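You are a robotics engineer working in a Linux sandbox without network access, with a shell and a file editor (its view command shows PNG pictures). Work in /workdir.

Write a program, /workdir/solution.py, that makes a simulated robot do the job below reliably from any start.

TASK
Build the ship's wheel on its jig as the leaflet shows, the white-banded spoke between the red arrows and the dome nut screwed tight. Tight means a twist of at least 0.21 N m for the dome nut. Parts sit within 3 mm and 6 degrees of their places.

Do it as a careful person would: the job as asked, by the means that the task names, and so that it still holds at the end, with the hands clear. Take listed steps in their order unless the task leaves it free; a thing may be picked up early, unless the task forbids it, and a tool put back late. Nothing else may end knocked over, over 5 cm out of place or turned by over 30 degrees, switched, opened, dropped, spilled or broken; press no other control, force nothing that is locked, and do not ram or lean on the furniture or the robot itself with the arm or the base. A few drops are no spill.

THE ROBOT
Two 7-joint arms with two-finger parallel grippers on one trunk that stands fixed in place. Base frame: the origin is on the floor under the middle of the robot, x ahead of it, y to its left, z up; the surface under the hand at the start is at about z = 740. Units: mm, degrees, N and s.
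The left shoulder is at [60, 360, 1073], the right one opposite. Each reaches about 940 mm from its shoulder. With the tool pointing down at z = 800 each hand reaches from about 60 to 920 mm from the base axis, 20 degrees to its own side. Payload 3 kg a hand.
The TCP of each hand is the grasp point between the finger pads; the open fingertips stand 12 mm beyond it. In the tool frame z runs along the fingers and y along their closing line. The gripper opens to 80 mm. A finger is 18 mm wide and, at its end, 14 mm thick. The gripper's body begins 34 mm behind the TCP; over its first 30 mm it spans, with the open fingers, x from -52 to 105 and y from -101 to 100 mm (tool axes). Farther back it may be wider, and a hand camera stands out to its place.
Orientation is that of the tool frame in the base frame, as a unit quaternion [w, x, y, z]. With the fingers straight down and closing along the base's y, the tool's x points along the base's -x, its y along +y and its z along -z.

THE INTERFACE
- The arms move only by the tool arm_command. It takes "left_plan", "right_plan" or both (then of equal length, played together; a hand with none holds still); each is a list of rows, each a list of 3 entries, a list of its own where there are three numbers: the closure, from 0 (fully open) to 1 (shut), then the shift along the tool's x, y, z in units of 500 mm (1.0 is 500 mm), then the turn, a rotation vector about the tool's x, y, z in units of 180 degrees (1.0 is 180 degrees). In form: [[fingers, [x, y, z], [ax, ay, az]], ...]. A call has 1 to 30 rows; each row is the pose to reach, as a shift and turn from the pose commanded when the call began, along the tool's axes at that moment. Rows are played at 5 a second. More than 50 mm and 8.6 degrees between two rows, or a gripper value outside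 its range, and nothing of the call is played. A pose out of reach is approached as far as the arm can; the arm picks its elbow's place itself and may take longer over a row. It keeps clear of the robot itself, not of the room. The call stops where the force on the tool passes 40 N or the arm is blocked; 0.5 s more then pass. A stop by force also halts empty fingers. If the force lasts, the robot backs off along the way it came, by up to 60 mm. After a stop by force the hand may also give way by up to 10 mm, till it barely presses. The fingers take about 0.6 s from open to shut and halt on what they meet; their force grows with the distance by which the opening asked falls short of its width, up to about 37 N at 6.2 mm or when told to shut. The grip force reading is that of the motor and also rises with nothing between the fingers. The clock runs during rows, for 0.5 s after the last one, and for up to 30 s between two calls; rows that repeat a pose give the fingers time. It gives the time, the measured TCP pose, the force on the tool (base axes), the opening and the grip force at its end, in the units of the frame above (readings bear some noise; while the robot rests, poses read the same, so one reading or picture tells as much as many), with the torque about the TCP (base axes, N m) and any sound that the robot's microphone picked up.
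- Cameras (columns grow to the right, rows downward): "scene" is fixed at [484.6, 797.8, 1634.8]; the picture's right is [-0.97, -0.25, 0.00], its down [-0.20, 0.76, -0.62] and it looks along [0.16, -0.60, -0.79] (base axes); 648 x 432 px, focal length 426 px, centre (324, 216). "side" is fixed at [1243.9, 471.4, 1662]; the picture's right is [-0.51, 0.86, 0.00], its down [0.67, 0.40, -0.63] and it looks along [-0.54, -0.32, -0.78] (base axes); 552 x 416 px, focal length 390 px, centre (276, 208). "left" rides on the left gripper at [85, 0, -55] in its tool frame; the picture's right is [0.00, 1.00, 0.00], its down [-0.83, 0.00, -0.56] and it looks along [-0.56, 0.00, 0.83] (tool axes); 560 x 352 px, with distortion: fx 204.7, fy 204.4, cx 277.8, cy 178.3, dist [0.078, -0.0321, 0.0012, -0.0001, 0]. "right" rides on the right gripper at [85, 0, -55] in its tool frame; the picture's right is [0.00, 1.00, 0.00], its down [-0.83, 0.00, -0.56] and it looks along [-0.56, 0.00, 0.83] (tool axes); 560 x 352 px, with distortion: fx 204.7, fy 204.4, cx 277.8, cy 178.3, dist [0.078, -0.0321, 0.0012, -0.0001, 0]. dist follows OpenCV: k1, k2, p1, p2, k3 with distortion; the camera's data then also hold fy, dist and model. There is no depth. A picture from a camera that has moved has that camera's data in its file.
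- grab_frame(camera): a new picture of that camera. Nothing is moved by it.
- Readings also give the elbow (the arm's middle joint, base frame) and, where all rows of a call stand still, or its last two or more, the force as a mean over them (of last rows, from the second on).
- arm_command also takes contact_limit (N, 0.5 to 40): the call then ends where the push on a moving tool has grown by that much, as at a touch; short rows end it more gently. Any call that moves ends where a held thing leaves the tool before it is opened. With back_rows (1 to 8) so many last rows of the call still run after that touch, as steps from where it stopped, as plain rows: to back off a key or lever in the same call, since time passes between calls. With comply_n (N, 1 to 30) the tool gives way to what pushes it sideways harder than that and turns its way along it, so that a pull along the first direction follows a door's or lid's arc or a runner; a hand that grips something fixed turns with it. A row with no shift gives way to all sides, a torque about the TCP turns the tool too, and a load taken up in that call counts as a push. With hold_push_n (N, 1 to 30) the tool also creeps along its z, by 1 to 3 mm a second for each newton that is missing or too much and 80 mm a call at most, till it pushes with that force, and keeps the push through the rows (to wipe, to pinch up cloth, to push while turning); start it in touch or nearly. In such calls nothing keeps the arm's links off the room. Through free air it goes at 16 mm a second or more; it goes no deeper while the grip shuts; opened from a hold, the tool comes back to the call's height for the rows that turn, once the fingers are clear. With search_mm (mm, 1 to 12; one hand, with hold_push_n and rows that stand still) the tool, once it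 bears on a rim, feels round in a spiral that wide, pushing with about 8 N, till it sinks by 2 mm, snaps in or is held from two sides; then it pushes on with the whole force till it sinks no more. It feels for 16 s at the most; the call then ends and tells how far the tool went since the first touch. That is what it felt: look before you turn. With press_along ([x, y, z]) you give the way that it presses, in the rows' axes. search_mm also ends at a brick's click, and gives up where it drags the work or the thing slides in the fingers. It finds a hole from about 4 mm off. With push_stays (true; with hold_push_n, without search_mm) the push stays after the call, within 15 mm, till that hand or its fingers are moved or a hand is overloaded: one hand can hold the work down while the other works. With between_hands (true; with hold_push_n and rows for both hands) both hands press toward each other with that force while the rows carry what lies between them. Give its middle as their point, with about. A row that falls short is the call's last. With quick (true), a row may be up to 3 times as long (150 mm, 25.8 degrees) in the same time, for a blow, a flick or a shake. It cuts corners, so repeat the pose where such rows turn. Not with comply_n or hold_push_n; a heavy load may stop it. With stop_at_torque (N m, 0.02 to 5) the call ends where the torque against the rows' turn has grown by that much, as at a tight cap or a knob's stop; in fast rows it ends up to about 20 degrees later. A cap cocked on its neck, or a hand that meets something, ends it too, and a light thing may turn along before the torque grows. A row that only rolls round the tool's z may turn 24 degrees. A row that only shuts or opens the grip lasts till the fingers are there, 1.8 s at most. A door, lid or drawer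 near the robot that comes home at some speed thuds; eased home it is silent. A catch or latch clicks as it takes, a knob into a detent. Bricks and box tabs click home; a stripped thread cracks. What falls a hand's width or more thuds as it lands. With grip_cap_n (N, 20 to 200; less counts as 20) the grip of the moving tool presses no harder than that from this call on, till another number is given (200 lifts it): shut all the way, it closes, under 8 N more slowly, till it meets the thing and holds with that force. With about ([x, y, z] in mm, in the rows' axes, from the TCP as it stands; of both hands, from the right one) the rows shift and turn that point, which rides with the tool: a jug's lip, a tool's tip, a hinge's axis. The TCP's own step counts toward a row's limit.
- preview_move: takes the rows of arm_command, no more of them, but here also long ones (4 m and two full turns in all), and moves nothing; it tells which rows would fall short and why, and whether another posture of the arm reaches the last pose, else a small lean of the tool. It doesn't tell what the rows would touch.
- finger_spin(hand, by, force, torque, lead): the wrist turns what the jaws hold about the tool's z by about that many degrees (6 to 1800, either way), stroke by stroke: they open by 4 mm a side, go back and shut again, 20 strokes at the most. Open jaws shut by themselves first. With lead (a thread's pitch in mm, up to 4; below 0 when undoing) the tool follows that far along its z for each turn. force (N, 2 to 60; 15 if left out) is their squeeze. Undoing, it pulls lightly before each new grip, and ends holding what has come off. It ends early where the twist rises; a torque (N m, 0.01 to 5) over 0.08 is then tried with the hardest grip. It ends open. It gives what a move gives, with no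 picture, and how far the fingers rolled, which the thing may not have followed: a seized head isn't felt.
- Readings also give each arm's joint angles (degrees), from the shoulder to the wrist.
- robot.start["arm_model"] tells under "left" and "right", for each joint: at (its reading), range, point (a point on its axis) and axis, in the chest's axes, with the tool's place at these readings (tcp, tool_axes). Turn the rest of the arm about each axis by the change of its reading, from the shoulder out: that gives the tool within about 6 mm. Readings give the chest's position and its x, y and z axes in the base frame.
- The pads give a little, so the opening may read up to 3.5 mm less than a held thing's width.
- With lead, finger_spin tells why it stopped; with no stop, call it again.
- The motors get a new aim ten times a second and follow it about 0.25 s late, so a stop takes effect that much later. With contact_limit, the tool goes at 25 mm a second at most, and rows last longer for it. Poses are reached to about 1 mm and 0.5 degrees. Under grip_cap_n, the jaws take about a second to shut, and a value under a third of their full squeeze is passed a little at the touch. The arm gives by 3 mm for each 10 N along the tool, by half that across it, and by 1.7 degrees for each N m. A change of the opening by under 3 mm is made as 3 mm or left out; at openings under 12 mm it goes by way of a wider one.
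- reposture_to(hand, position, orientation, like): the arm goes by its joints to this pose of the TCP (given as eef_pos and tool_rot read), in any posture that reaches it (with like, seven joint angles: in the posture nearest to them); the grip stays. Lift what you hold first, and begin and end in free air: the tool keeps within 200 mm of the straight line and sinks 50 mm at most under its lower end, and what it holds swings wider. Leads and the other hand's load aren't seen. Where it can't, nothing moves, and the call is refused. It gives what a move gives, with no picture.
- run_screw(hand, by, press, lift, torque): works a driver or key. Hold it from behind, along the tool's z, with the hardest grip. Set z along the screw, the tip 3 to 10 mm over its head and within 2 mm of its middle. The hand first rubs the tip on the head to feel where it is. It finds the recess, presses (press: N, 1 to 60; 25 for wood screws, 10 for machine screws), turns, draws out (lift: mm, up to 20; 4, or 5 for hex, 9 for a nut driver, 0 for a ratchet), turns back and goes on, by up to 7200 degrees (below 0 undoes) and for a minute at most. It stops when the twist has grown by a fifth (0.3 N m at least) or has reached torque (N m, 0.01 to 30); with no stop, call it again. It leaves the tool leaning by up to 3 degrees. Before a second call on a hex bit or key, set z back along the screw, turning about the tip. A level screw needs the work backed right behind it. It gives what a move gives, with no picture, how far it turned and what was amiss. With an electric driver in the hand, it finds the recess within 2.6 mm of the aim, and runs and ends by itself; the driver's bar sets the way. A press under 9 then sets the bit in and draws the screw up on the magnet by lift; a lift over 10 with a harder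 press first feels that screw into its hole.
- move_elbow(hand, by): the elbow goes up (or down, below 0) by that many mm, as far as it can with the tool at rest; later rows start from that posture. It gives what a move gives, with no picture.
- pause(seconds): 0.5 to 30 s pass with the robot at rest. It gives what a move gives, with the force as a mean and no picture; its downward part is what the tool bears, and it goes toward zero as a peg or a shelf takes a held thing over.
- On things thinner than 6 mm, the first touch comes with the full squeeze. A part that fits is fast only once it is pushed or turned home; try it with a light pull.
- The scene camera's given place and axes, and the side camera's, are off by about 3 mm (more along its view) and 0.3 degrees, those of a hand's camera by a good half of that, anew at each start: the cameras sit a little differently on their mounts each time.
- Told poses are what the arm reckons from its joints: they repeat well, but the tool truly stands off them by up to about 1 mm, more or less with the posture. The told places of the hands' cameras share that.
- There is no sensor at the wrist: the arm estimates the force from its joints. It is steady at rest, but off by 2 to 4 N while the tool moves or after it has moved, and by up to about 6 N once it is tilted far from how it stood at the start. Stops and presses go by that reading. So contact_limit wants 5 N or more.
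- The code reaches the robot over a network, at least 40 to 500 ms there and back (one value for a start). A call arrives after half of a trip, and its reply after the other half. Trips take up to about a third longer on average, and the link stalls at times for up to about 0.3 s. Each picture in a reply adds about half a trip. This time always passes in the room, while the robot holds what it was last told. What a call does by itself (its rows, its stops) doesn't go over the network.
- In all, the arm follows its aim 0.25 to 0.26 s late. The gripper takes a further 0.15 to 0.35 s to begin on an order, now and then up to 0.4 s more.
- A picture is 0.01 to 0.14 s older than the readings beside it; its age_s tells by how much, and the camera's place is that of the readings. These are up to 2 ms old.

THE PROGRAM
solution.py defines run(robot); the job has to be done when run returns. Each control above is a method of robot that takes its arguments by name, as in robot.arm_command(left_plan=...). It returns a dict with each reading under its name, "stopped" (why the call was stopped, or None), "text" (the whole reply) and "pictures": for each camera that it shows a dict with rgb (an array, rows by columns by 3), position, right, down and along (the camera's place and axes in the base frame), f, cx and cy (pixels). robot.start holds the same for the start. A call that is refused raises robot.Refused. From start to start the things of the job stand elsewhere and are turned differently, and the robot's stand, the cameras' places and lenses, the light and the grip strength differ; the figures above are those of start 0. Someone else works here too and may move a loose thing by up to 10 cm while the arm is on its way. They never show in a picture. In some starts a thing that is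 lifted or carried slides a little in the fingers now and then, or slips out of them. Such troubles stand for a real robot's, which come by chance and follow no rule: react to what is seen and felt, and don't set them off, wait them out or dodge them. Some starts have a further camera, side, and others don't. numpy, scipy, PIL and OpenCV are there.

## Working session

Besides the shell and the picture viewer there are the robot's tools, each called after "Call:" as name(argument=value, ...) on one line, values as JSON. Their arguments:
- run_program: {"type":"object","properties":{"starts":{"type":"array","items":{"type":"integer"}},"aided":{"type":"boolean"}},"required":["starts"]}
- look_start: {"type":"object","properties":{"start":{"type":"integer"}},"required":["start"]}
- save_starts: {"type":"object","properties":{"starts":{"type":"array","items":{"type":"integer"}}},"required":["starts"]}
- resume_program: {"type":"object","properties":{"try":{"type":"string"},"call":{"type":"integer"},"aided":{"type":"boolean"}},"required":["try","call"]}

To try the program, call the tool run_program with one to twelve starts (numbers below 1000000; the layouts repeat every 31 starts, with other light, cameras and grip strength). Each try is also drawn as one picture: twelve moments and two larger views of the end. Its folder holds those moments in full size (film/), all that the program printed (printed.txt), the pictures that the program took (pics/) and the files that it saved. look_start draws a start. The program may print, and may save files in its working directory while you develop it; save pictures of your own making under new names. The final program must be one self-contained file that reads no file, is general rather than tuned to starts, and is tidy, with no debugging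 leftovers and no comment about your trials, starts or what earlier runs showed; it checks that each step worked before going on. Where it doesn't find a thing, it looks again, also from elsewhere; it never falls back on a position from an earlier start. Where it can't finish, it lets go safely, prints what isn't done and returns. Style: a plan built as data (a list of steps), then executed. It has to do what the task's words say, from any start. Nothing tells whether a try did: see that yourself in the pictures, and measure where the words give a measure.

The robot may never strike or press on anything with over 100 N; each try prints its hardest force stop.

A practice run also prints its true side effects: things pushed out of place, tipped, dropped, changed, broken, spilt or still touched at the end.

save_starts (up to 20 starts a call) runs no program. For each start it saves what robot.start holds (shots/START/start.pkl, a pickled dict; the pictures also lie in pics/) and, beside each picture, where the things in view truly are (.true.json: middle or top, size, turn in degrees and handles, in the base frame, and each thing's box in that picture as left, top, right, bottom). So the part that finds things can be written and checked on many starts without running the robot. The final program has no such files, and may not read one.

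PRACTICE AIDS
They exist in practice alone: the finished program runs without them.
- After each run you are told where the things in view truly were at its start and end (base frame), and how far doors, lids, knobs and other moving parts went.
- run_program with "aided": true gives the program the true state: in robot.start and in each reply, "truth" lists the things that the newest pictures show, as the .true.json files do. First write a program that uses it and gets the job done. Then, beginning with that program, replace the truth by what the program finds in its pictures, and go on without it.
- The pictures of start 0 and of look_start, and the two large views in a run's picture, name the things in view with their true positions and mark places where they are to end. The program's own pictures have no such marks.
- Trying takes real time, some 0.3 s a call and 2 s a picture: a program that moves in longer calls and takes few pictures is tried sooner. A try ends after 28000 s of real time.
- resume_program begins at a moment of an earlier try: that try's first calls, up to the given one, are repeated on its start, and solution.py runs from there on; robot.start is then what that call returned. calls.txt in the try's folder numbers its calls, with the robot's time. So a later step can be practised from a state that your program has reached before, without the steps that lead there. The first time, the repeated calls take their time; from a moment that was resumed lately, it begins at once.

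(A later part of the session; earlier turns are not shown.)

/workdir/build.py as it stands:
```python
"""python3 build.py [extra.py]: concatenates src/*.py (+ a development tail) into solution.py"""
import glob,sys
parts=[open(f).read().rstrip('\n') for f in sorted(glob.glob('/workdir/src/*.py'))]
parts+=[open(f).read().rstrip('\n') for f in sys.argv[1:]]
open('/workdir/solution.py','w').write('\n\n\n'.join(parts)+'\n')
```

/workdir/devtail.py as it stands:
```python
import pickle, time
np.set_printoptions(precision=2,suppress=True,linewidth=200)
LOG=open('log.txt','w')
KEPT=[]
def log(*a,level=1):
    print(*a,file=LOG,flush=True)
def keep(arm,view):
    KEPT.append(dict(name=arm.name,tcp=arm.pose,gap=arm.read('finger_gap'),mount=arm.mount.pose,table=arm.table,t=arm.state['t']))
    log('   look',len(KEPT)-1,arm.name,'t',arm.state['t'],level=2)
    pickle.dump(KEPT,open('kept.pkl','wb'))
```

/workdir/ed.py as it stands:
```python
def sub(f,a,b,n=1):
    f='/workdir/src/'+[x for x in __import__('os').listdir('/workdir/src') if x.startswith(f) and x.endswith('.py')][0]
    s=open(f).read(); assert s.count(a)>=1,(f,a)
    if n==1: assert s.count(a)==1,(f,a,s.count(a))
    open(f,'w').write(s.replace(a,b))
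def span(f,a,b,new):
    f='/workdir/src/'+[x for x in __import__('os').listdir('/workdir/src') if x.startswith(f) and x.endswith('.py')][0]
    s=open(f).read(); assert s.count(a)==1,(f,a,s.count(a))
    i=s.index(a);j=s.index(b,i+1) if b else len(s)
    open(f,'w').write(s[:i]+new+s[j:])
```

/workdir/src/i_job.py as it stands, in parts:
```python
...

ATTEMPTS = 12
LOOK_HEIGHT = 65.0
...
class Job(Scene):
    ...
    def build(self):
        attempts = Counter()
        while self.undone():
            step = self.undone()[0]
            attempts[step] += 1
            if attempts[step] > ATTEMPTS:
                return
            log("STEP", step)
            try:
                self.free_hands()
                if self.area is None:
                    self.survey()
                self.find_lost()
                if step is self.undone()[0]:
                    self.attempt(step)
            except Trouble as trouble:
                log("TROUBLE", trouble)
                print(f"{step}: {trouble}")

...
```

```bash
cd /workdir && ./L 025 STEP 170 | grep -v -E "recheck|lie |rough|sight|path|brought|refresh" | head -150
```

```text
STEP start the dome nut
 way left 0 final [580.81 -99.26] lean 0 [ 89.  39. -67.] [ 78.  50. -67.]
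 inspect [-0.8  -0.73 -0.21  0.    0.   -0.47] 0.73
 way left 0 final [579.81 -99.7 ] lean 0 [ 89.  39. -68.] [ 78.  50. -67.]
 down None [-0.29  0.09  0.08 -0.07  0.09 -0.1 ] [1.4, 0.1, 0.1] 34.4
 gap 27.4 45.1
FORCED nut 85 247.5 25
TROUBLE forced drop
STEP start the dome nut
DROPPED dome nut [703.44  -8.8  776.9    0.    -0.16  -0.16] jig [-32.44 -78.67  24.9 ]
 search dome nut [703.44  -8.8 ] [704.21  -9.13 752.     0.     0.   119.69] 0.77
 way None
 shove [704.29  -8.93 752.  ] [712.18  12.58 752.  ] stopped in row 10 (right hand): the force on the tool changed by as much as was asked; the commanded pose now lies on
STEP start the dome nut
 search dome nut [712.6   12.67] [708.67   1.94 752.     0.     0.    -2.25] 0.72
 way left 35 ('relay', array([ 560., -120.]), 0, array([   0.,   -0.,   28.,  -23., -178.,   -0.]), 24.4) [708.72   1.58] lean 0 [74. 49. 12.] [90. 40. 27.]
 inspect [-0.8  -0.36 -0.34  0.    0.    2.33] 0.8
 way left 19 final [707.91   1.25] lean 0 [74. 48. -1.] [78. 50. -7.]
 down stopped in row 6 (left hand): the force on the tool changed by as much as was asked; the commanded pose now lies on the row's line, as far along as the tool got [  
TROUBLE the fingers did not get hold of the dome nut
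STEP start the dome nut
 search dome nut [707.91   1.25] [708.8    1.71 752.     0.     0.   118.3 ] 0.79
 way right 35 ('relay', array([ 600., -140.]), 0, array([  -0.,   -0.,   28., -166.,  -69.,   -0.]), 24.4) [708.81   1.71] lean 0 [74. 49. 46.] [118.  26.  39.]
 inspect [ 0.14  0.41 -0.21  0.    0.    0.1 ] 0.88
 way right 30 ('relay', array([ 560., -120.]), 0, array([ -0.,  -0.,  18., -47., 174.,   0.]), 27.7) [708.37   1.64] lean 0 [  73.   48. -119.] [ 124.   22. -123.]
 down stopped in row 6 (right hand): the force on the tool changed by as much as was asked; the commanded pose now lies on the row's line, as far along as the tool got [ 
TROUBLE the fingers did not get hold of the dome nut
STEP start the dome nut
 search dome nut [708.37   1.64] [708.63   1.79 752.     0.     0.    -2.08] 0.75
 way right 35 ('relay', array([ 600., -140.]), 0, array([   0.,   -0.,   28.,  -23., -178.,   -0.]), 24.4) [708.48   1.82] lean 0 [74. 49. 46.] [118.  26.  39.]
 inspect [-0.1  -0.29 -0.14  0.    0.    0.79] 0.84
 way right 29 ('relay', array([ 600., -140.]), 0, array([   0.,   -0.,   18.,  -47., -174.,   -0.]), 27.7) [708.37   1.53] lean 0 [73. 48. 60.] [118.  25.  53.]
 down stopped in row 7 (right hand): the force on the tool changed by as much as was asked; the commanded pose now lies on the row's line, as far along as the tool got [ 
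TROUBLE the fingers did not get hold of the dome nut
STEP start the dome nut
 search dome nut [708.37   1.53] [708.76   1.85 752.     0.     0.   118.5 ] 0.78
 way left 36 ('relay', array([ 560., -120.]), 0, array([ -0.,  -0.,  28., -69., 166.,   0.]), 24.4) [708.75   1.84] lean 0 [  74.   49. -168.] [  90.   40. -153.]
 inspect [-0.37  0.89  0.24  0.    0.    0.58] 0.81
 way left 36 ('relay', array([ 560., -120.]), 0, array([ -0.,  -0.,  28., -69., 166.,   0.]), 24.4) [708.13   1.09] lean 0 [  74.   49. -167.] [  90.   40. -152.]
 down None [-0.08 -0.51  0.04 -0.08  0.24 -0.01] [3.7, 0.2, -1.9] 31.6
 gap 23.2 44.4
  lower  [-0.27 -0.26  0.7  -0.09  0.07  0.12] [1.6, -0.4, 1.3]
STEP start the dome nut
 search dome nut [ 560.35 -120.11] [ 561.53 -118.71  740.      0.      0.      3.28] 0.85
 way left 0 final [ 561.53 -118.71] lean 0 [ 89.  39. -43.] [ 78.  50. -37.]
 inspect [-1.44 -0.66 -0.42  0.    0.    0.12] 0.75
 way left 0 final [ 560.13 -119.46] lean 0 [ 90.  39. -43.] [ 78.  50. -37.]
 down None [-0.03 -0.23  0.18 -0.09  0.24  0.31] [3.6, 0.7, -1.9] 34.9
 gap 27.6 45.1
FORCED nut 66 112.5 25
TROUBLE forced drop
STEP start the dome nut
DROPPED dome nut [710.47 130.62 776.9    0.08   0.08  29.74] jig [-25.57  60.76  24.9 ]
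 search dome nut [710.47 130.62] [710.95 130.59 750.03   9.47   2.9  149.62] 0.69
 way None
 way left 3 ('relay', array([ 560., -120.]), 0, array([  -0.,   -0.,    5., -127.,  127.,    0.]), 25.7) [690.34 180.38] lean 0 [ 101.   35. -142.] [  90.   39. -114.]
 inspect [-0.95  0.63 -0.81  0.    0.   -0.  ] 0.87
 way left 7 ('relay', array([ 560., -120.]), 0, array([  -0.,   -0.,    9., -127.,  127.,    0.]), 25.7) [690.12 179.26] lean 0 [ 101.   35. -142.] [  90.   39. -114.]
 down None [-0.08  0.14 -0.11 -0.11 -0.02  0.17] [0.5, 0.3, 0.5] 32.2
 gap 25.8 45.4
  lower  [-0.17 -0.06  0.2  -0.07  0.25  0.06] [1.4, -1.2, 0.0]
STEP seat the segment at 112.5 degrees
 search segment [ 560.12 -120.13] [ 561.38 -118.83  750.      0.      0.    112.39] 0.9
 way None
 shove [711.05 130.6  750.11] [687.29 187.77 752.  ] None [ 0.41  0.19 -0.27 -0.14  0.16 -0.14] [1.5, -1.7, 0.3]
STEP seat the segment at 112.5 degrees
 search dome nut [682.45 195.5 ] [ 687.77  187.16  752.     -0.     -0.   -156.13] 0.8
 way left 4 ('relay', array([ 620., -140.]), 0, array([  -0.,   -0.,   15., -127.,  127.,    0.]), 27.7) [687.69 187.13] lean 0 [102.  34. -51.] [ 69.  49. -24.]
 inspect [ 0.69 -0.21 -0.22  0.    0.   -0.66] 0.7
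 way left 6 ('relay', array([ 620., -140.]), 0, array([  -0.,   -0.,   15., -127.,  127.,    0.]), 27.7) [686.97 187.04] lean 0 [102.  34. -51.] [ 69.  49. -25.]
 down None [ 0.43 -0.32 -0.12  0.1  -0.06 -0.12] [1.2, 0.6, 1.8] 34.6
 gap 27.6 45.4
  lower  [ 0.01 -0.12  0.2   0.03  0.16 -0.29] [2.4, -0.8, -0.5]
STEP seat the segment at 112.5 degrees
 search dome nut [ 619.94 -139.89] [ 621.33 -139.29  740.     -0.     -0.   -157.3 ] 0.87
 way left 2 final [ 561.2  -118.73] lean 0 [  90.   39. -114.] [ 101.   35. -142.]
 inspect [-0.8   1.43 -0.87  0.    0.    0.34] 0.88
 way left 2 final [ 560.19 -120.01] lean 0 [  89.   39. -114.] [ 101.   35. -142.]
 down None [ 0.52  0.1   0.23 -0.09 -0.13 -0.05] [1.8, 1.0, 1.7] 32.5
 gap 25.9 45.0
  held [ 0.35  0.41  0.71  0.18 -0.4   0.05] 0.8 [] 
  lower STOP [-0.15 -0.06 18.57 -0.32 -0.07  0.19] [2.1, -0.1, 1.0]
  BLOCKED
  held [ 0.02 -0.22 -0.14 -0.23  0.16  0.11] 0.83 [] 
  lower STOP [ 0.05 -0.08 18.03 -0.07  0.03  0.19] [2.5, 0.3, 0.8]
  BLOCKED
  held [-0.06 -0.08  0.07 -0.11  0.41 -0.02] 0.82 [] 
  lower STOP [-0.46 -0.27 18.4  -0.12 -0.05  0.19] [0.0, -0.3, -1.1]
  BLOCKED
  held [-0.02 -0.02  0.   -0.09 -0.09  0.03] 0.82 [] 
  lower  [-0.31  0.44  0.02 -0.13 -0.15  0.3 ] [3.4, -0.1, -0.4]
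 confirm [ 0.46  0.34 -1.4   0.22 -0.98 -0.43] 0.83
 nominal [ 0.24 -0.59 -0.54]
STEP start the dome nut
 way left 1 final [ 621.34 -139.28] lean 0 [ 69.  49. -26.] [ 78.  50. -37.]
 inspect [ 1.56  0.4  -0.11  0.    0.   -0.04] 0.76
 way left 1 final [ 620.06 -140.26] lean 0 [ 69.  49. -25.] [ 78.  50. -37.]
 down None [ 0.11  0.41  0.19 -0.    0.   -0.09] [2.1, 0.2, 0.0] 34.4
 gap 27.6 44.8
FORCED nut 75 200 40
TROUBLE forced drop
STEP start the dome nut
DROPPED dome nut [ 665.37   44.32  791.9    -0.11    0.11 -150.26] jig [-70.57 -25.6   39.9 ]
 search dome nut [665.37  44.32] [666.42  44.56 752.     0.     0.   -29.83] 0.72
 way left 33 ('relay', array([ 620., -120.]), 0, array([   0.,   -0.,   28.,  -69., -166.,   -0.]), 24.4) [666.33  44.62] lean 0 [ 94.  40. -47.] [ 75.  47. -34.]
 inspect [-0.59 -0.73 -0.14  0.    0.   -0.42] 0.72
 way left 34 ('relay', array([ 620., -120.]), 0, array([   0.,   -0.,   28.,  -69., -166.,   -0.]), 24.4) [665.46  44.28] lean 0 [ 94.  40. -48.] [ 75.  47. -35.]
 down None [-0.41  0.45 -0.04 -0.02  0.16 -0.26] [-0.6, 1.6, 0.1] 31.0
 gap 23.2 45.0
  lower  [-0.41  0.13  0.2  -0.13 -0.1  -0.15] [2.0, -0.7, -0.4]
STEP start the dome nut
 search dome nut [ 619.71 -119.68] [ 621.03 -118.78  740.      0.      0.     89.34] 0.87
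 way left 1 final [ 621.02 -118.76] lean 0 [ 74.  47. -20.] [ 78.  50. -37.]
 inspect [-0.92  1.08 -0.45  0.    0.    0.19] 0.79
 way left 1 final [ 619.93 -119.67] lean 0 [ 74.  47. -20.] [ 78.  50. -37.]
 down None [ 0.15  0.28 -0.15  0.06  0.1   0.25] [1.4, -1.4, -1.2] 34.9
 gap 27.6 45.3
  held [ 0.44  0.3   0.61  0.61  0.01 -0.57] 0.76 [np.float64(0.75), np.float64(0.37), np.float64(0.75), np.float64(0.76), np.float64(0.75)] 
  lower STOP [ 0.32  0.27  0.66  0.33 -0.02  0.  ] [0.6, 0.4, 0.7]
 spin ['t: 1662.0', 'fingers rolled: 720.0', 'strokes: 6'] [735.74  69.81 813.85] 42.8
 confirm [ 1.32  0.81  7.24  0.28 -0.43  0.  ] 0.71
 nominal [1.32 0.81 0.  ]
STEP tighten the dome nut
 inspect [-0.79  0.54 -0.29  0.    0.    0.34] 0.65
 down None [ 0.53 -0.08 -0.35  0.    0.    0.02] [2.4, -1.2, 0.2] 34.8
 spin ['t: 1741.8', 'fingers rolled: 1070.0', 'strokes: 7'] [734.9  69.1 810.6] 42.8
 spin ['t: 1789.0', 'fingers rolled: 388.0', 'strokes: 5', 'stopped: the twist at the wrist rose to the torque asked for'] [734.7  69.6 810.6] 43.4
 spin ['t: 1813.0', 'fingers rolled: 59.0', 'strokes: 4', 'stopped: the twist at the wrist rose to the torque asked for'] [734.9  69.1 810.7] 44.2
 confirm [-0.17  0.44 -1.54  0.83 -0.53  0.  ] 0.52
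 nominal [-0.17  0.44  0.  ]
STEP check the wheel
END []
```

View /workdir/runs/025_start22/film.png

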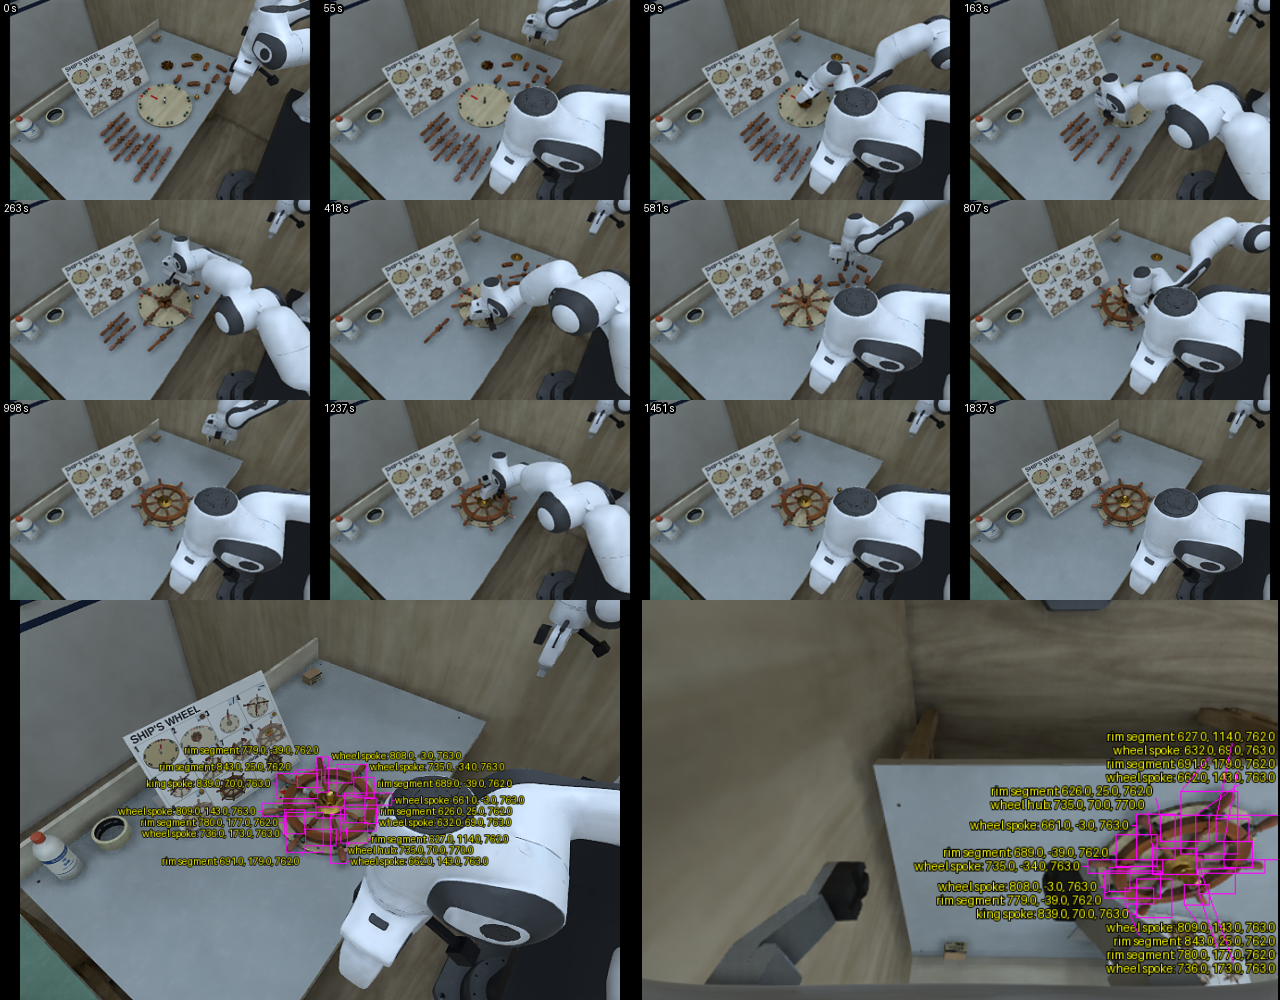

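```bash
cd /workdir && for d in runs/02[2-5]*; do echo $d; grep -E "recheck (dome nut|cap)" $d/log.txt | tail -2; grep -A12 "STEP tighten" $d/log.txt | grep -E "inspect"; grep confirm $d/log.txt | tail -3 | awk '{printf "%s ", $NF}'; echo; done; echo; for k in held confirm inspect; do grep -h "^ *$k" runs/02[2-3]*/log.txt | sed -E 's/^[^]]*\] ([0-9.]+).*/\1/' | sort -n | awk -v k=$k '{a[NR]=$1} END{print k, NR, a[1],a[2],a[3],a[4],a[5],a[6],a[int(NR*.1)],a[int(NR/2)]}'; done
```

```text
runs/022_start15
   recheck cap 0.0 [ 0.21  0.11  0.48  0.2   0.01 -0.  ] 0.92
   recheck dome nut 0.0 [ 0.05 -0.01 -0.52 -0.25 -0.22 -0.  ] 0.84
 inspect [0.12 1.36 0.22 0.   0.   0.62] 0.88
0.89 0.86 0.9 
runs/022_start22
   recheck cap 0.0 [-0.35  0.46  0.34  0.11  0.   -0.  ] 0.88
   recheck dome nut 0.0 [-0.03 -0.21 -0.66 -0.93 -0.02 -0.  ] 0.67
 inspect [-1.38 -0.15 -0.19  0.    0.    0.12] 0.71
0.89 0.67 0.68 
runs/022_start25
   recheck cap 0.0 [ 0.1  -0.11  0.42  0.18 -0.06  0.  ] 0.92
   recheck dome nut 0.0 [ 0.05 -0.15 -0.55 -0.08  0.42  0.  ] 0.79
 inspect [-0.24  0.05  0.82  0.    0.   -0.89] 0.84
0.93 0.83 0.87 
runs/023_start13
   recheck cap loose [ 0.    0.   -0.   -0.01  0.02  0.48] 0.95
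   recheck cap loose [ 0.    0.01  0.01 -0.02 -0.01 -0.32] 0.95
0.9 0.89 0.89 
runs/023_start19
   recheck cap 0.0 [ 0.22 -0.37  0.46  0.19  0.18 -0.  ] 0.9
   recheck dome nut 0.0 [ 0.17 -0.11 -0.77 -0.85 -0.86 -0.01] 0.76
 inspect [ 0.36 -0.53  0.8   0.    0.    0.34] 0.82
0.91 0.77 0.79 
runs/023_start2
   recheck cap 0.0 [ 0.37 -0.14  0.35  0.15 -0.1   0.  ] 0.92
   recheck dome nut 0.0 [ 0.06  0.23 -0.57  0.84 -0.11  0.  ] 0.82
 inspect [ 0.38 -0.05  0.28  0.    0.   -0.4 ] 0.86
0.93 0.86 0.8 
runs/024_start4
   recheck dome nut loose [ 0.   -0.02  0.69  0.47 -0.32 -0.04] 0.83
   recheck dome nut loose [ 0.02 -0.01  0.61  0.02  0.17 -0.  ] 0.84

runs/025_start22
   recheck cap 0.0 [ 0.68  0.54  0.27  0.13 -0.05  0.  ] 0.87
   recheck dome nut 0.0 [ 0.4  -0.09 -0.81 -0.83 -1.21 -0.01] 0.65
 inspect [-0.79  0.54 -0.29  0.    0.    0.34] 0.65
0.83 0.71 0.52 

held 129 0.7 0.7 0.71 0.71 0.73 0.74 0.76 0.85
confirm 117 0.67 0.68 0.77 0.79 0.79 0.8 0.83 0.89
inspect 168 0.01 0.71 0.74 0.79 0.8 0.8 0.86 0.91
```

```bash
cd /workdir && cat > /tmp/e2.py <<'EOF'
from ed import *
sub('i','ATTEMPTS = 12','ATTEMPTS = 20')
sub('i','except Trouble as trouble:','except (Trouble, self.robot.Refused) as trouble:',2)
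EOF
python3 /tmp/e2.py && python3 build.py devtail.py && python3 -c "import solution"
```

```text
(no output)
```

Call:
run_program(starts=[66,76,86,72,70,89])

```text
start 66: the program ran to its end; ended at 1132 s after 490 calls; force stops 0; side effects: none; picture: runs/026_start66/film.png
truly, at the start (base frame, mm): wheel hub middle [842.0, -160.0, 758.0], turned -33.0 degrees; wheel spoke middle [730.0, 414.0, 751.0], turned 90.0 degrees; rim segment middle [504.0, -160.0, 750.0], turned -166.0 degrees; wheel spoke middle [589.0, 420.0, 751.0], turned -92.0 degrees; rim segment middle [505.0, -269.0, 750.0], turned 14.0 degrees; king spoke middle [636.0, 450.0, 751.0], turned 89.0 degrees; rim segment middle [618.0, -158.0, 750.0], turned 168.0 degrees; wheel spoke middle [867.0, 338.0, 751.0], turned 74.0 degrees; rim segment middle [575.0, -322.0, 750.0], turned 177.0 degrees; wheel spoke middle [487.0, 353.0, 751.0], turned -96.0 degrees; rim segment middle [655.0, -293.0, 750.0], turned -53.0 degrees; wheel spoke middle [686.0, 371.0, 751.0], turned -90.0 degrees; rim segment middle [690.0, -417.0, 750.0], turned -142.0 degrees; wheel spoke middle [791.0, 311.0, 751.0], turned -95.0 degrees; rim segment middle [684.0, -161.0, 750.0], turned -13.0 degrees; wheel spoke middle [542.0, 413.0, 751.0], turned 89.0 degrees
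truly, at the end (base frame, mm): wheel hub middle [685.0, 70.0, 770.0], turned 0.0 degrees; wheel spoke middle [612.0, -3.0, 763.0], turned -135.0 degrees; rim segment middle [577.0, 114.0, 762.0], turned 158.0 degrees; wheel spoke middle [582.0, 70.0, 763.0], turned -180.0 degrees; rim segment middle [794.0, 25.0, 762.0], turned -23.0 degrees; king spoke middle [789.0, 70.0, 763.0], turned 0.0 degrees; rim segment middle [731.0, 178.0, 762.0], turned 68.0 degrees; wheel spoke middle [612.0, 143.0, 763.0], turned 135.0 degrees; rim segment middle [577.0, 24.0, 762.0], turned -157.0 degrees; wheel spoke middle [759.0, 143.0, 763.0], turned 45.0 degrees; rim segment middle [730.0, -39.0, 762.0], turned -67.0 degrees; wheel spoke middle [758.0, -3.0, 763.0], turned -45.0 degrees; rim segment middle [641.0, -38.0, 762.0], turned -112.0 degrees; wheel spoke middle [685.0, -33.0, 763.0], turned -90.0 degrees; rim segment middle [794.0, 115.0, 762.0], turned 23.0 degrees; wheel spoke middle [685.0, 174.0, 763.0], turned 90.0 degrees
seat the spoke at 90 degrees: the spoke slipped out of the fingers
seat the segment at 247.5 degrees: the segment slipped out of the fingers

start 76: the program ran to its end; ended at 967 s after 406 calls; force stops 0; side effects: none; picture: runs/026_start76/film.png
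truly, at the start (base frame, mm): wheel hub middle [832.0, -135.0, 758.0], turned 176.0 degrees; wheel spoke middle [733.0, 392.0, 751.0], turned 88.0 degrees; rim segment middle [507.0, -235.0, 750.0], turned 23.0 degrees; wheel spoke middle [588.0, 378.0, 751.0], turned -90.0 degrees; rim segment middle [509.0, -334.0, 750.0], turned 127.0 degrees; king spoke middle [641.0, 421.0, 751.0], turned 86.0 degrees; rim segment middle [686.0, -212.0, 750.0], turned -13.0 degrees; wheel spoke middle [867.0, 375.0, 751.0], turned 57.0 degrees; rim segment middle [572.0, -417.0, 750.0], turned 79.0 degrees; wheel spoke middle [485.0, 381.0, 751.0], turned -88.0 degrees; rim segment middle [621.0, -159.0, 750.0], turned -9.0 degrees; wheel spoke middle [693.0, 387.0, 751.0], turned -90.0 degrees; rim segment middle [645.0, -313.0, 750.0], turned 3.0 degrees; wheel spoke middle [775.0, 386.0, 751.0], turned -90.0 degrees; rim segment middle [776.0, -258.0, 750.0], turned 61.0 degrees; wheel spoke middle [541.0, 350.0, 751.0], turned 96.0 degrees
truly, at the end (base frame, mm): wheel hub middle [685.0, 70.0, 770.0], turned 180.0 degrees; wheel spoke middle [685.0, 173.0, 763.0], turned 90.0 degrees; rim segment middle [793.0, 26.0, 762.0], turned -23.0 degrees; wheel spoke middle [759.0, 143.0, 763.0], turned 45.0 degrees; rim segment middle [577.0, 25.0, 762.0], turned -158.0 degrees; king spoke middle [788.0, 70.0, 763.0], turned 0.0 degrees; rim segment middle [793.0, 115.0, 762.0], turned 22.0 degrees; wheel spoke middle [758.0, -3.0, 763.0], turned -45.0 degrees; rim segment middle [577.0, 114.0, 762.0], turned 158.0 degrees; wheel spoke middle [684.0, -33.0, 763.0], turned -90.0 degrees; rim segment middle [730.0, 178.0, 762.0], turned 68.0 degrees; wheel spoke middle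 [582.0, 69.0, 763.0], turned -180.0 degrees; rim segment middle [729.0, -38.0, 762.0], turned -68.0 degrees; wheel spoke middle [611.0, -3.0, 763.0], turned -135.0 degrees; rim segment middle [640.0, 178.0, 762.0], turned 112.0 degrees; wheel spoke middle [612.0, 143.0, 763.0], turned 135.0 degrees
seat the hub: the hub is no longer where it was

start 86: the program ran to its end; ended at 887 s after 418 calls; force stops 0; side effects: none; picture: runs/026_start86/film.png
truly, at the start (base frame, mm): wheel hub middle [797.0, -178.0, 758.0], turned 122.0 degrees; wheel spoke middle [730.0, 414.0, 751.0], turned 90.0 degrees; rim segment middle [493.0, -154.0, 750.0], turned -42.0 degrees; wheel spoke middle [591.0, 390.0, 751.0], turned -89.0 degrees; rim segment middle [499.0, -265.0, 750.0], turned 2.0 degrees; king spoke middle [639.0, 414.0, 751.0], turned 90.0 degrees; rim segment middle [578.0, -176.0, 750.0], turned 3.0 degrees; wheel spoke middle [847.0, 330.0, 751.0], turned 104.0 degrees; rim segment middle [576.0, -341.0, 750.0], turned 11.0 degrees; wheel spoke middle [494.0, 391.0, 751.0], turned -80.0 degrees; rim segment middle [639.0, -153.0, 750.0], turned 6.0 degrees; wheel spoke middle [681.0, 394.0, 751.0], turned -91.0 degrees; rim segment middle [700.0, -299.0, 750.0], turned -13.0 degrees; wheel spoke middle [781.0, 330.0, 751.0], turned -93.0 degrees; rim segment middle [702.0, -150.0, 750.0], turned -5.0 degrees; wheel spoke middle [548.0, 414.0, 751.0], turned 90.0 degrees
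truly, at the end (base frame, mm): wheel hub middle [685.0, 70.0, 770.0], turned 180.0 degrees; wheel spoke middle [685.0, 174.0, 763.0], turned 90.0 degrees; rim segment middle [730.0, -39.0, 762.0], turned -68.0 degrees; wheel spoke middle [581.0, 70.0, 763.0], turned 180.0 degrees; rim segment middle [641.0, 179.0, 762.0], turned 113.0 degrees; king spoke middle [788.0, 70.0, 763.0], turned 0.0 degrees; rim segment middle [729.0, 179.0, 762.0], turned 67.0 degrees; wheel spoke middle [612.0, 143.0, 763.0], turned 135.0 degrees; rim segment middle [577.0, 114.0, 762.0], turned 157.0 degrees; wheel spoke middle [685.0, -34.0, 763.0], turned -90.0 degrees; rim segment middle [793.0, 115.0, 762.0], turned 22.0 degrees; wheel spoke middle [611.0, -3.0, 763.0], turned -135.0 degrees; rim segment middle [639.0, -38.0, 762.0], turned -112.0 degrees; wheel spoke middle [758.0, -3.0, 763.0], turned -45.0 degrees; rim segment middle [793.0, 25.0, 762.0], turned -22.0 degrees; wheel spoke middle [758.0, 144.0, 763.0], turned 45.0 degrees

start 72: the program ran to its end; ended at 942 s after 427 calls; force stops 0; side effects: none; picture: runs/026_start72/film.png
truly, at the start (base frame, mm): wheel hub middle [667.0, -136.0, 758.0], turned -90.0 degrees; wheel spoke middle [629.0, 473.0, 751.0], turned 94.0 degrees; rim segment middle [404.0, -122.0, 750.0], turned 7.0 degrees; wheel spoke middle [491.0, 403.0, 751.0], turned -87.0 degrees; rim segment middle [399.0, -274.0, 750.0], turned -2.0 degrees; king spoke middle [537.0, 441.0, 751.0], turned 87.0 degrees; rim segment middle [475.0, -122.0, 750.0], turned 11.0 degrees; wheel spoke middle [718.0, 357.0, 751.0], turned 87.0 degrees; rim segment middle [580.0, -386.0, 750.0], turned -167.0 degrees; wheel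 spoke middle [400.0, 400.0, 751.0], turned -83.0 degrees; rim segment middle [542.0, -154.0, 750.0], turned -3.0 degrees; wheel spoke middle [584.0, 436.0, 751.0], turned -90.0 degrees; rim segment middle [631.0, -273.0, 750.0], turned -36.0 degrees; wheel spoke middle [675.0, 436.0, 751.0], turned -90.0 degrees; rim segment middle [592.0, -135.0, 750.0], turned 3.0 degrees; wheel spoke middle [448.0, 464.0, 751.0], turned 90.0 degrees
truly, at the end (base frame, mm): wheel hub middle [585.0, 120.0, 770.0], turned -90.0 degrees; wheel spoke middle [584.0, 224.0, 763.0], turned 90.0 degrees; rim segment middle [629.0, 228.0, 762.0], turned 69.0 degrees; wheel spoke middle [511.0, 47.0, 763.0], turned -135.0 degrees; rim segment middle [629.0, 12.0, 762.0], turned -68.0 degrees; king spoke middle [687.0, 120.0, 763.0], turned 0.0 degrees; rim segment middle [477.0, 164.0, 762.0], turned 158.0 degrees; wheel spoke middle [658.0, 47.0, 763.0], turned -45.0 degrees; rim segment middle [476.0, 75.0, 762.0], turned -158.0 degrees; wheel spoke middle [584.0, 17.0, 763.0], turned -90.0 degrees; rim segment middle [692.0, 165.0, 762.0], turned 22.0 degrees; wheel spoke middle [481.0, 120.0, 763.0], turned -180.0 degrees; rim segment middle [692.0, 75.0, 762.0], turned -22.0 degrees; wheel spoke middle [512.0, 193.0, 763.0], turned 135.0 degrees; rim segment middle [539.0, 228.0, 762.0], turned 113.0 degrees; wheel spoke middle [658.0, 194.0, 763.0], turned 45.0 degrees
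seat the hub: the hub is no longer where it was

start 70: the program ran to its end; ended at 1050 s after 483 calls; force stops 0; side effects: none; picture: runs/026_start70/film.png
truly, at the start (base frame, mm): wheel hub middle [729.0, -98.0, 758.0], turned 33.0 degrees; wheel spoke middle [631.0, 463.0, 751.0], turned 87.0 degrees; rim segment middle [388.0, -159.0, 750.0], turned 3.0 degrees; wheel spoke middle [491.0, 367.0, 751.0], turned -88.0 degrees; rim segment middle [407.0, -361.0, 750.0], turned -1.0 degrees; king spoke middle [539.0, 414.0, 751.0], turned 90.0 degrees; rim segment middle [463.0, -169.0, 750.0], turned 176.0 degrees; wheel spoke middle [743.0, 397.0, 751.0], turned 95.0 degrees; rim segment middle [473.0, -302.0, 750.0], turned 6.0 degrees; wheel spoke middle [383.0, 313.0, 751.0], turned 81.0 degrees; rim segment middle [529.0, -173.0, 750.0], turned 15.0 degrees; wheel spoke middle [584.0, 386.0, 751.0], turned -90.0 degrees; rim segment middle [505.0, -410.0, 750.0], turned 31.0 degrees; wheel spoke middle [681.0, 385.0, 751.0], turned -88.0 degrees; rim segment middle [624.0, -176.0, 750.0], turned 158.0 degrees; wheel spoke middle [448.0, 414.0, 751.0], turned 90.0 degrees
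truly, at the end (base frame, mm): wheel hub middle [585.0, 70.0, 770.0], turned 90.0 degrees; wheel spoke middle [658.0, -4.0, 763.0], turned -45.0 degrees; rim segment middle [694.0, 115.0, 762.0], turned 23.0 degrees; wheel spoke middle [585.0, -34.0, 763.0], turned -90.0 degrees; rim segment middle [630.0, 177.0, 762.0], turned 68.0 degrees; king spoke middle [689.0, 70.0, 763.0], turned 0.0 degrees; rim segment middle [477.0, 24.0, 762.0], turned -157.0 degrees; wheel spoke middle [512.0, 142.0, 763.0], turned 135.0 degrees; rim segment middle [693.0, 25.0, 762.0], turned -23.0 degrees; wheel spoke middle [658.0, 143.0, 763.0], turned 45.0 degrees; rim segment middle [629.0, -39.0, 762.0], turned -67.0 degrees; wheel spoke middle [512.0, -4.0, 763.0], turned -135.0 degrees; rim segment middle [477.0, 114.0, 762.0], turned 157.0 degrees; wheel spoke middle [482.0, 69.0, 763.0], turned -180.0 degrees; rim segment middle [540.0, 177.0, 762.0], turned 112.0 degrees; wheel spoke middle [585.0, 173.0, 763.0], turned 90.0 degrees
seat the segment at 112.5 degrees: the segment does not go in
seat the cap: the cap is no longer where it was

start 89: the program ran to its end; ended at 1076 s after 473 calls; force stops 0; side effects: none; picture: runs/026_start89/film.png
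truly, at the start (base frame, mm): wheel hub middle [846.0, -92.0, 758.0], turned -88.0 degrees; wheel spoke middle [727.0, 467.0, 751.0], turned 94.0 degrees; rim segment middle [566.0, -122.0, 750.0], turned -159.0 degrees; wheel spoke middle [593.0, 435.0, 751.0], turned -90.0 degrees; rim segment middle [505.0, -218.0, 750.0], turned 103.0 degrees; king spoke middle [638.0, 428.0, 751.0], turned 93.0 degrees; rim segment middle [488.0, 80.0, 750.0], turned 155.0 degrees; wheel spoke middle [823.0, 444.0, 751.0], turned 85.0 degrees; rim segment middle [480.0, -100.0, 750.0], turned -163.0 degrees; wheel spoke middle [502.0, 415.0, 751.0], turned -87.0 degrees; rim segment middle [632.0, -126.0, 750.0], turned -1.0 degrees; wheel spoke middle [684.0, 435.0, 751.0], turned -90.0 degrees; rim segment middle [583.0, -253.0, 750.0], turned 180.0 degrees; wheel spoke middle [776.0, 410.0, 751.0], turned -91.0 degrees; rim segment middle [747.0, -149.0, 750.0], turned -143.0 degrees; wheel spoke middle [551.0, 445.0, 751.0], turned 90.0 degrees
truly, at the end (base frame, mm): wheel hub middle [685.0, 120.0, 770.0], turned -90.0 degrees; wheel spoke middle [612.0, 193.0, 763.0], turned 135.0 degrees; rim segment middle [731.0, 228.0, 762.0], turned 67.0 degrees; wheel spoke middle [582.0, 119.0, 763.0], turned -180.0 degrees; rim segment middle [577.0, 164.0, 762.0], turned 158.0 degrees; king spoke middle [788.0, 120.0, 763.0], turned 0.0 degrees; rim segment middle [578.0, 75.0, 762.0], turned -157.0 degrees; wheel spoke middle [759.0, 193.0, 763.0], turned 45.0 degrees; rim segment middle [641.0, 229.0, 762.0], turned 113.0 degrees; wheel spoke middle [758.0, 46.0, 763.0], turned -45.0 degrees; rim segment middle [794.0, 165.0, 762.0], turned 22.0 degrees; wheel spoke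 middle [612.0, 46.0, 763.0], turned -135.0 degrees; rim segment middle [641.0, 12.0, 762.0], turned -113.0 degrees; wheel spoke middle [685.0, 16.0, 763.0], turned -90.0 degrees; rim segment middle [792.0, 75.0, 762.0], turned -22.0 degrees; wheel spoke middle [685.0, 224.0, 763.0], turned 90.0 degrees
seat the segment at 112.5 degrees: the segment slipped out of the fingers
seat the segment at 337.5 degrees: the segment slipped out of the fingers
```

```bash
cd /workdir && ./R 026 && for d in runs/026*; do echo $d; grep -A14 "STEP tighten" $d/log.txt | grep -E " spin" | cut -c1-170; grep -E "recheck (dome nut|cap) 0" $d/log.txt | tail -2; done
```

```text
== 026_start66 |s90 !SLIP + drop(r249,z30) ?spo(722,348,751 t88 0.82) |s270 relayr1 + ?seg(560,-179,750 t0 0.93) |s135 relayl37 + ?spo(617,378,752 t1 0.76) |s225 relayl53 + ?spo(577,339,751 t0 0.91) |g247.5 !SLIP + drop(r187,z30) ?seg(615,-167,750 t0 0.89) |check END []
== 026_start70 |g22.5 B |g112.5 B B B B B B B B !segment does not go in + ?seg(780,239,750 t0 0.90) |cap !cap is no longer where it was + ?cap(744,-300,740 t0 0.84) |nut relayl16 + ?dom(419,-80,740 t0 0.83) |check END []
== 026_start72 |hub !hub is no longer where it was + ?hub(744,-124,740 t0 0.86) |s315 relayl37 + ?spo(639,419,751 t0 0.92) |check END []
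== 026_start76 |hub !hub is no longer where it was + ?hub(733,-133,740 t0 0.80) |nut F0.8 |check END []
== 026_start86 |s270 relayr1 + ?seg(701,-179,750 t0 0.89) |nut F0.7 |check END []
== 026_start89 |s180 relayr2 + ?seg(699,-199,750 t0 0.89) MOVED segment ?seg(831,-113,750 t0 0.88) |g112.5 !SLIP + drop(r222,z41) ?seg(545,-100,750 t0 0.87) |g67.5 B B B |g337.5 !SLIP + drop(r219,z39) ?seg(697,-122,750 t0 0.83) |check END []
runs/026_start66
 spin ['t: 1050.6', 'fingers rolled: 1080.0', 'strokes: 7'] [684.6  70.1 810.1] 42.6
 spin ['t: 1095.9', 'fingers rolled: 364.0', 'strokes: 5', 'stopped: the twist at the wrist rose to the torque asked for'] [684.8  69.9 809. ] 42.9
 spin ['t: 1107.8', 'fingers rolled: 1.0', 'strokes: 2', 'stopped: the twist at the wrist rose to the torque asked for'] [684.9  70.3 808.9] 43.2
   recheck cap 0.0 [-0.55  0.54  0.4  -0.23 -0.11 -0.  ] 0.93
   recheck dome nut 0.0 [ 0.25 -0.02 -0.41  0.18 -0.82  0.  ] 0.82
runs/026_start70
 spin ['t: 965.7', 'fingers rolled: 1070.0', 'strokes: 7'] [585.   69.9 809.4] 42.6
 spin ['t: 1012.0', 'fingers rolled: 389.0', 'strokes: 5', 'stopped: the twist at the wrist rose to the torque asked for'] [584.9  69.7 807.4] 42.6
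 spin ['t: 1024.3', 'fingers rolled: 1.0', 'strokes: 2', 'stopped: the twist at the wrist rose to the torque asked for'] [585.   69.6 807.5] 42.6
   recheck cap 0.0 [ 0.16  0.33  0.39 -0.25  0.02  0.  ] 0.89
   recheck dome nut 0.0 [ 0.17 -0.16 -0.56 -0.39 -0.77 -0.  ] 0.75
runs/026_start72
 spin ['t: 857.0', 'fingers rolled: 1070.0', 'strokes: 7'] [584.8 119.3 808.4] 42.5
 spin ['t: 903.9', 'fingers rolled: 388.0', 'strokes: 5', 'stopped: the twist at the wrist rose to the torque asked for'] [584.8 119.8 806.2] 42.5
 spin ['t: 916.6', 'fingers rolled: 1.0', 'strokes: 2', 'stopped: the twist at the wrist rose to the torque asked for'] [585.  119.6 806.2] 42.5
   recheck cap 0.0 [ 0.15  0.24  0.5  -0.15  0.01  0.  ] 0.91
   recheck dome nut 0.0 [-0.05 -0.01 -0.43 -0.19  0.21  0.  ] 0.78
runs/026_start76
 spin ['t: 855.4', 'fingers rolled: 1070.0', 'strokes: 7'] [684.4  70.4 809. ] 42.5
 spin ['t: 916.1', 'fingers rolled: 504.0', 'strokes: 7'] [684.1  69.4 806.2] 42.5
 spin ['t: 928.9', 'fingers rolled: 1.0', 'strokes: 2', 'stopped: the twist at the wrist rose to the torque asked for'] [684.2  69.7 806.4] 42.9
 spin ['t: 941.3', 'fingers rolled: 1.0', 'strokes: 2', 'stopped: the twist at the wrist rose to the torque asked for'] [684.4  70.1 806.8] 43.7
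   recheck cap 0.0 [ 0.36  0.58  0.35 -0.16  0.24  0.  ] 0.89
   recheck dome nut 0.0 [ 0.09  0.2  -0.58  0.74 -0.08  0.  ] 0.77
runs/026_start86
 spin ['t: 804.7', 'fingers rolled: 1070.0', 'strokes: 7'] [684.8  71.2 807.7] 42.7
 spin ['t: 851.2', 'fingers rolled: 389.0', 'strokes: 5', 'stopped: the twist at the wrist rose to the torque asked for'] [685.   70.8 807.3] 42.7
 spin ['t: 863.2', 'fingers rolled: 0.0', 'strokes: 2', 'stopped: the twist at the wrist rose to the torque asked for'] [684.7  71.1 807.4] 42.7
   recheck dome nut 0.0 [-0.05 -0.08 -0.53  0.16 -0.27  0.  ] 0.78
runs/026_start89
 spin ['t: 995.0', 'fingers rolled: 1070.0', 'strokes: 7'] [684.9 120.1 808.7] 42.5
 spin ['t: 1040.8', 'fingers rolled: 388.0', 'strokes: 5', 'stopped: the twist at the wrist rose to the torque asked for'] [684.4 119.8 806.9] 42.5
 spin ['t: 1052.9', 'fingers rolled: 0.0', 'strokes: 2', 'stopped: the twist at the wrist rose to the torque asked for'] [683.9 120.1 806.9] 42.5
   recheck cap 0.0 [ 0.12  0.49  0.34  0.27 -0.13  0.  ] 0.89
   recheck dome nut 0.0 [ 0.27 -0.14 -0.66 -0.15 -0.29 -0.  ] 0.68
```

```bash
cd /workdir && sed -n '/STEP seat the segment at 22.5/,/STEP seat the segment at 202.5/p' runs/026_start70/log.txt | grep -v -E "^ *(cmd|swing|look|recheck|lie|rough|path|brought)" | cut -c1-150; grep -E "nominal" runs/026_start70/log.txt | head -9; sed -n '/STEP seat the white/,/STEP seat the spoke at 90/p' runs/026_start72/log.txt | grep -v -E "^ *(cmd|swing|look|lie|rough|path|brought)" | cut -c1-150; grep "recheck white" runs/026_start72/log.txt
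```

```text
STEP seat the segment at 22.5 degrees
 way left 15 final [ 389.14 -159.61] lean 0 [110.  29. -30.] [ 94.  38. -46.]
 inspect [ 1.8  -0.45 -0.11  0.    0.    0.42] 0.92
 way left 15 final [ 390.96 -159.99] lean 0 [110.  29. -30.] [ 94.  38. -46.]
 down None [-0.19 -0.27 -0.37 -0.    0.16  0.01] [0.6, -0.8, -0.2] 32.3
 gap 25.9 39.2
  sight 0.86 [-0.77 -0.22  1.67 -0.11 -0.17  0.05]
  held [ 0.3   0.57  0.63  0.06  0.4  -0.17] 0.82 [] 
   refresh spoke [-0.13  0.12  0.09] 0.79
  lower STOP [ 0.24 -0.27 18.4  -0.22  0.13 -0.19] [0.9, -0.7, -0.8]
  BLOCKED
  sight 0.85 [-0.67 -0.04  1.5  -0.12 -0.17  0.03]
  held [ 0.19  0.29  0.06  0.19 -0.16  0.15] 0.83 [] 
   refresh spoke [ 0.12 -0.02  0.03] 0.76
  lower  [ 0.52 -0.21 -0.1  -0.03 -0.02  0.05] [1.6, 0.1, -1.0]
  sight 0.89 [-0.51  0.    0.88 -0.07 -0.12  0.02]
 confirm [ 0.22  0.55 -0.8  -1.33 -0.67  0.72] 0.88
   refresh segment [-0.08  0.46  0.01] 0.85
   refresh white-banded spoke [-0.16  0.24 -0.5 ] 0.83
   refresh spoke [-0.17  0.24  0.1 ] 0.86
 nominal [0.13 1.01 0.74]
STEP seat the segment at 112.5 degrees
 way left 9 final [ 621.18 -176.11] lean 0 [ 56.  56. -68.] [ 133.   19. -136.]
 inspect [-0.71 -1.45 -0.55  0.    0.    0.09] 0.91
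 way left 9 final [ 622.39 -175.03] lean 0 [ 55.  56. -68.] [ 133.   19. -136.]
 down None [ 0.1   0.19 -0.25 -0.09 -0.06  0.04] [0.6, -1.1, 0.3] 33.0
 gap 25.9 38.6
  sight 0.85 [0.07 0.73 1.87 0.   0.06 0.25]
  held [ 0.45  0.43  0.16  0.13 -0.28  0.28] 0.84 [] 
   refresh spoke [-0.5  -0.32 -0.03] 0.78
  lower STOP [-0.03 -0.66 18.92  0.01 -0.06  0.03] [0.0, -0.7, 0.3]
  BLOCKED
  sight 0.86 [ 0.15  0.2   2.02 -0.15  0.02  0.11]
  held [ 0.1   0.06  0.23  0.01  0.23 -0.11] 0.85 [] 
   refresh spoke [ 0.14 -0.32 -0.19] 0.75
  lower STOP [ 0.07 -0.74 18.96  0.17  0.06  0.01] [-0.5, -0.8, 0.4]
  BLOCKED
  sight 0.84 [ 0.08  0.15  2.2  -0.12  0.04  0.11]
  held [-0.21  0.15 -0.12  0.16 -0.22  0.11] 0.86 [] 
   refresh spoke [-0.06 -0.05  0.06] 0.76
  lower STOP [ 0.14 -0.49 18.7  -0.17 -0.17 -0.16] [1.5, -0.1, 0.8]
  BLOCKED
  sight 0.84 [ 0.5   0.61  1.92 -0.04  0.04  0.12]
  held [ 0.29 -0.03 -0.11 -0.11 -0.11 -0.17] 0.84 [] 
   refresh spoke [-0.19  0.05 -0.06] 0.77
  lower STOP [-0.48 -0.48 18.65 -0.4   0.08  0.09] [0.9, -0.8, -1.5]
  BLOCKED
  sight 0.84 [ 0.25  0.7   1.8  -0.05  0.02  0.11]
  held [-0.11 -0.09  0.06 -0.03 -0.13  0.05] 0.85 [] 
   refresh spoke [-0.15  0.11 -0.08] 0.77
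  lower STOP [-0.21 -0.69 18.58  0.17 -0.06  0.2 ] [0.4, -2.2, 0.0]
  BLOCKED
  sight 0.83 [ 0.19  0.6   1.75 -0.05  0.08  0.12]
  held [ 0.1  -0.19 -0.12 -0.1   0.19 -0.05] 0.83 [] 
   refresh spoke [ 0.   -0.14  0.12] 0.75
  lower STOP [-0.28 -0.96 19.95  0.06  0.17  0.2 ] [0.3, -1.0, 0.5]
  BLOCKED
  sight 0.83 [ 0.28  0.82  1.9  -0.05  0.09  0.1 ]
  held [ 0.02 -0.04  0.08 -0.15  0.11  0.08] 0.86 [] 
   refresh spoke [ 0.07 -0.01  0.  ] 0.76
  lower STOP [-0.4  -0.55 19.74 -0.1   0.18 -0.1 ] [1.1, -0.4, -0.6]
  BLOCKED
  sight 0.84 [ 0.18  0.54  1.88 -0.04  0.07  0.1 ]
  held [-0.03  0.07  0.07  0.13 -0.04 -0.07] 0.86 [] 
   refresh spoke [-0.1   0.03  0.09] 0.77
  lower STOP [-0.29 -0.99 19.85  0.01  0.12  0.04] [1.3, -0.2, 0.2]
  BLOCKED
TROUBLE the segment does not go in
STEP seat the segment at 112.5 degrees
  lower  [-0.33 -0.18 -0.25 -0.13  0.03 -0.11] [0.5, -1.1, 1.3]
  sight 0.78 [ 0.2  -1.16  0.28  0.08 -0.03  0.07]
  sight 0.86 [-1.77  0.08  1.37  0.02 -0.01 -0.06]
  sight 0.85 [ 1.39  1.03  1.1   0.06 -0.05  0.03]
 search segment [780.29 239.76] [780.59 239.57 750.     0.     0.   111.13] 0.9
 way left 2 final [780.59 239.57] lean 0 [77. 45. 31.] [133.  19.  43.]
 inspect [ 0.73 -1.71 -0.89  0.    0.   -0.16] 0.92
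 way left 2 final [781.93 240.87] lean 0 [77. 46. 30.] [133.  19.  43.]
 down None [ 0.2   0.11 -0.59  0.09  0.13 -0.02] [0.4, -0.6, 0.2] 32.6
 gap 25.9 38.2
  sight 0.83 [ 0.4  -1.03  0.73 -0.12 -0.17  0.07]
  held [ 0.39 -0.07  0.13 -0.29 -0.42 -0.12] 0.86 [] 
   refresh spoke [-0.25  0.11 -0.1 ] 0.79
  lower  [ 0.16  0.13  0.42  0.14  0.03 -0.18] [1.2, -0.9, -0.2]
  sight 0.85 [-0.04 -1.13  0.04 -0.07 -0.06  0.07]
 confirm [-0.83  0.22 -1.38 -1.27 -0.32 -0.04] 0.93
   refresh segment [-0.1   0.98 -0.01] 0.92
   refresh spoke [-0.    0.27 -0.22] 0.86
   refresh spoke [-0.18  0.14  0.2 ] 0.89
 nominal [-0.93  1.2  -0.04]
STEP seat the segment at 202.5 degrees
 nominal [ 0.2   0.03 -0.22]
 nominal [0.42 0.23 0.24]
 nominal [ 0.2  -0.05  0.16]
 nominal [-0.23  0.4  -0.08]
 nominal [ 0.2   0.05 -0.3 ]
 nominal [-0.51  0.06  0.07]
 nominal [-0.57  0.24 -0.04]
 nominal [ 0.28  0.02 -0.45]
 nominal [ 0.21 -0.07 -0.06]
STEP seat the white-banded spoke at 0 degrees
 way left 3 final [536.92 457.65] lean 0 [137.  15.  76.] [92. 39. 20.]
 inspect [-0.46 -0.02 -0.22  0.    0.   -0.07] 0.87
 way left 3 final [536.92 457.19] lean 0 [137.  15.  76.] [92. 39. 20.]
 down None [-0.02 -0.18  0.38 -0.24  0.09 -0.1 ] [0.3, 1.1, 0.8] 29.2
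 gap 21.8 40.1
  sight 0.9 [-0.13  0.9   0.13  0.1  -0.1   0.16]
  held [-0.75  0.17  0.64  0.12  0.5   0.06] 0.78 [] 
   refresh hub [-0.41 -0.29  0.2 ] 0.89
  lower  [-0.02 -0.37  2.29  0.02 -0.09 -0.04] [-1.3, 0.4, 4.7]
  sight 0.88 [ 0.09  0.66  0.19  0.07 -0.16  0.16]
 confirm [-1.46 -0.58 -0.18  0.03  0.28 -0.13] 0.86
   refresh white-banded spoke [-0.01  0.01  0.  ] 0.86
   refresh hub [ 0.15  0.04 -0.1 ] 0.87
 nominal [-1.48 -0.57 -0.13]
STEP seat the spoke at 90 degrees
   recheck white-banded spoke 0 [-1.39 -0.23 -0.02  0.04 -0.25 -0.09] 0.82
   recheck white-banded spoke 0 [-1.72 -0.11  0.29 -0.43  0.02 -0.28] 0.84
```

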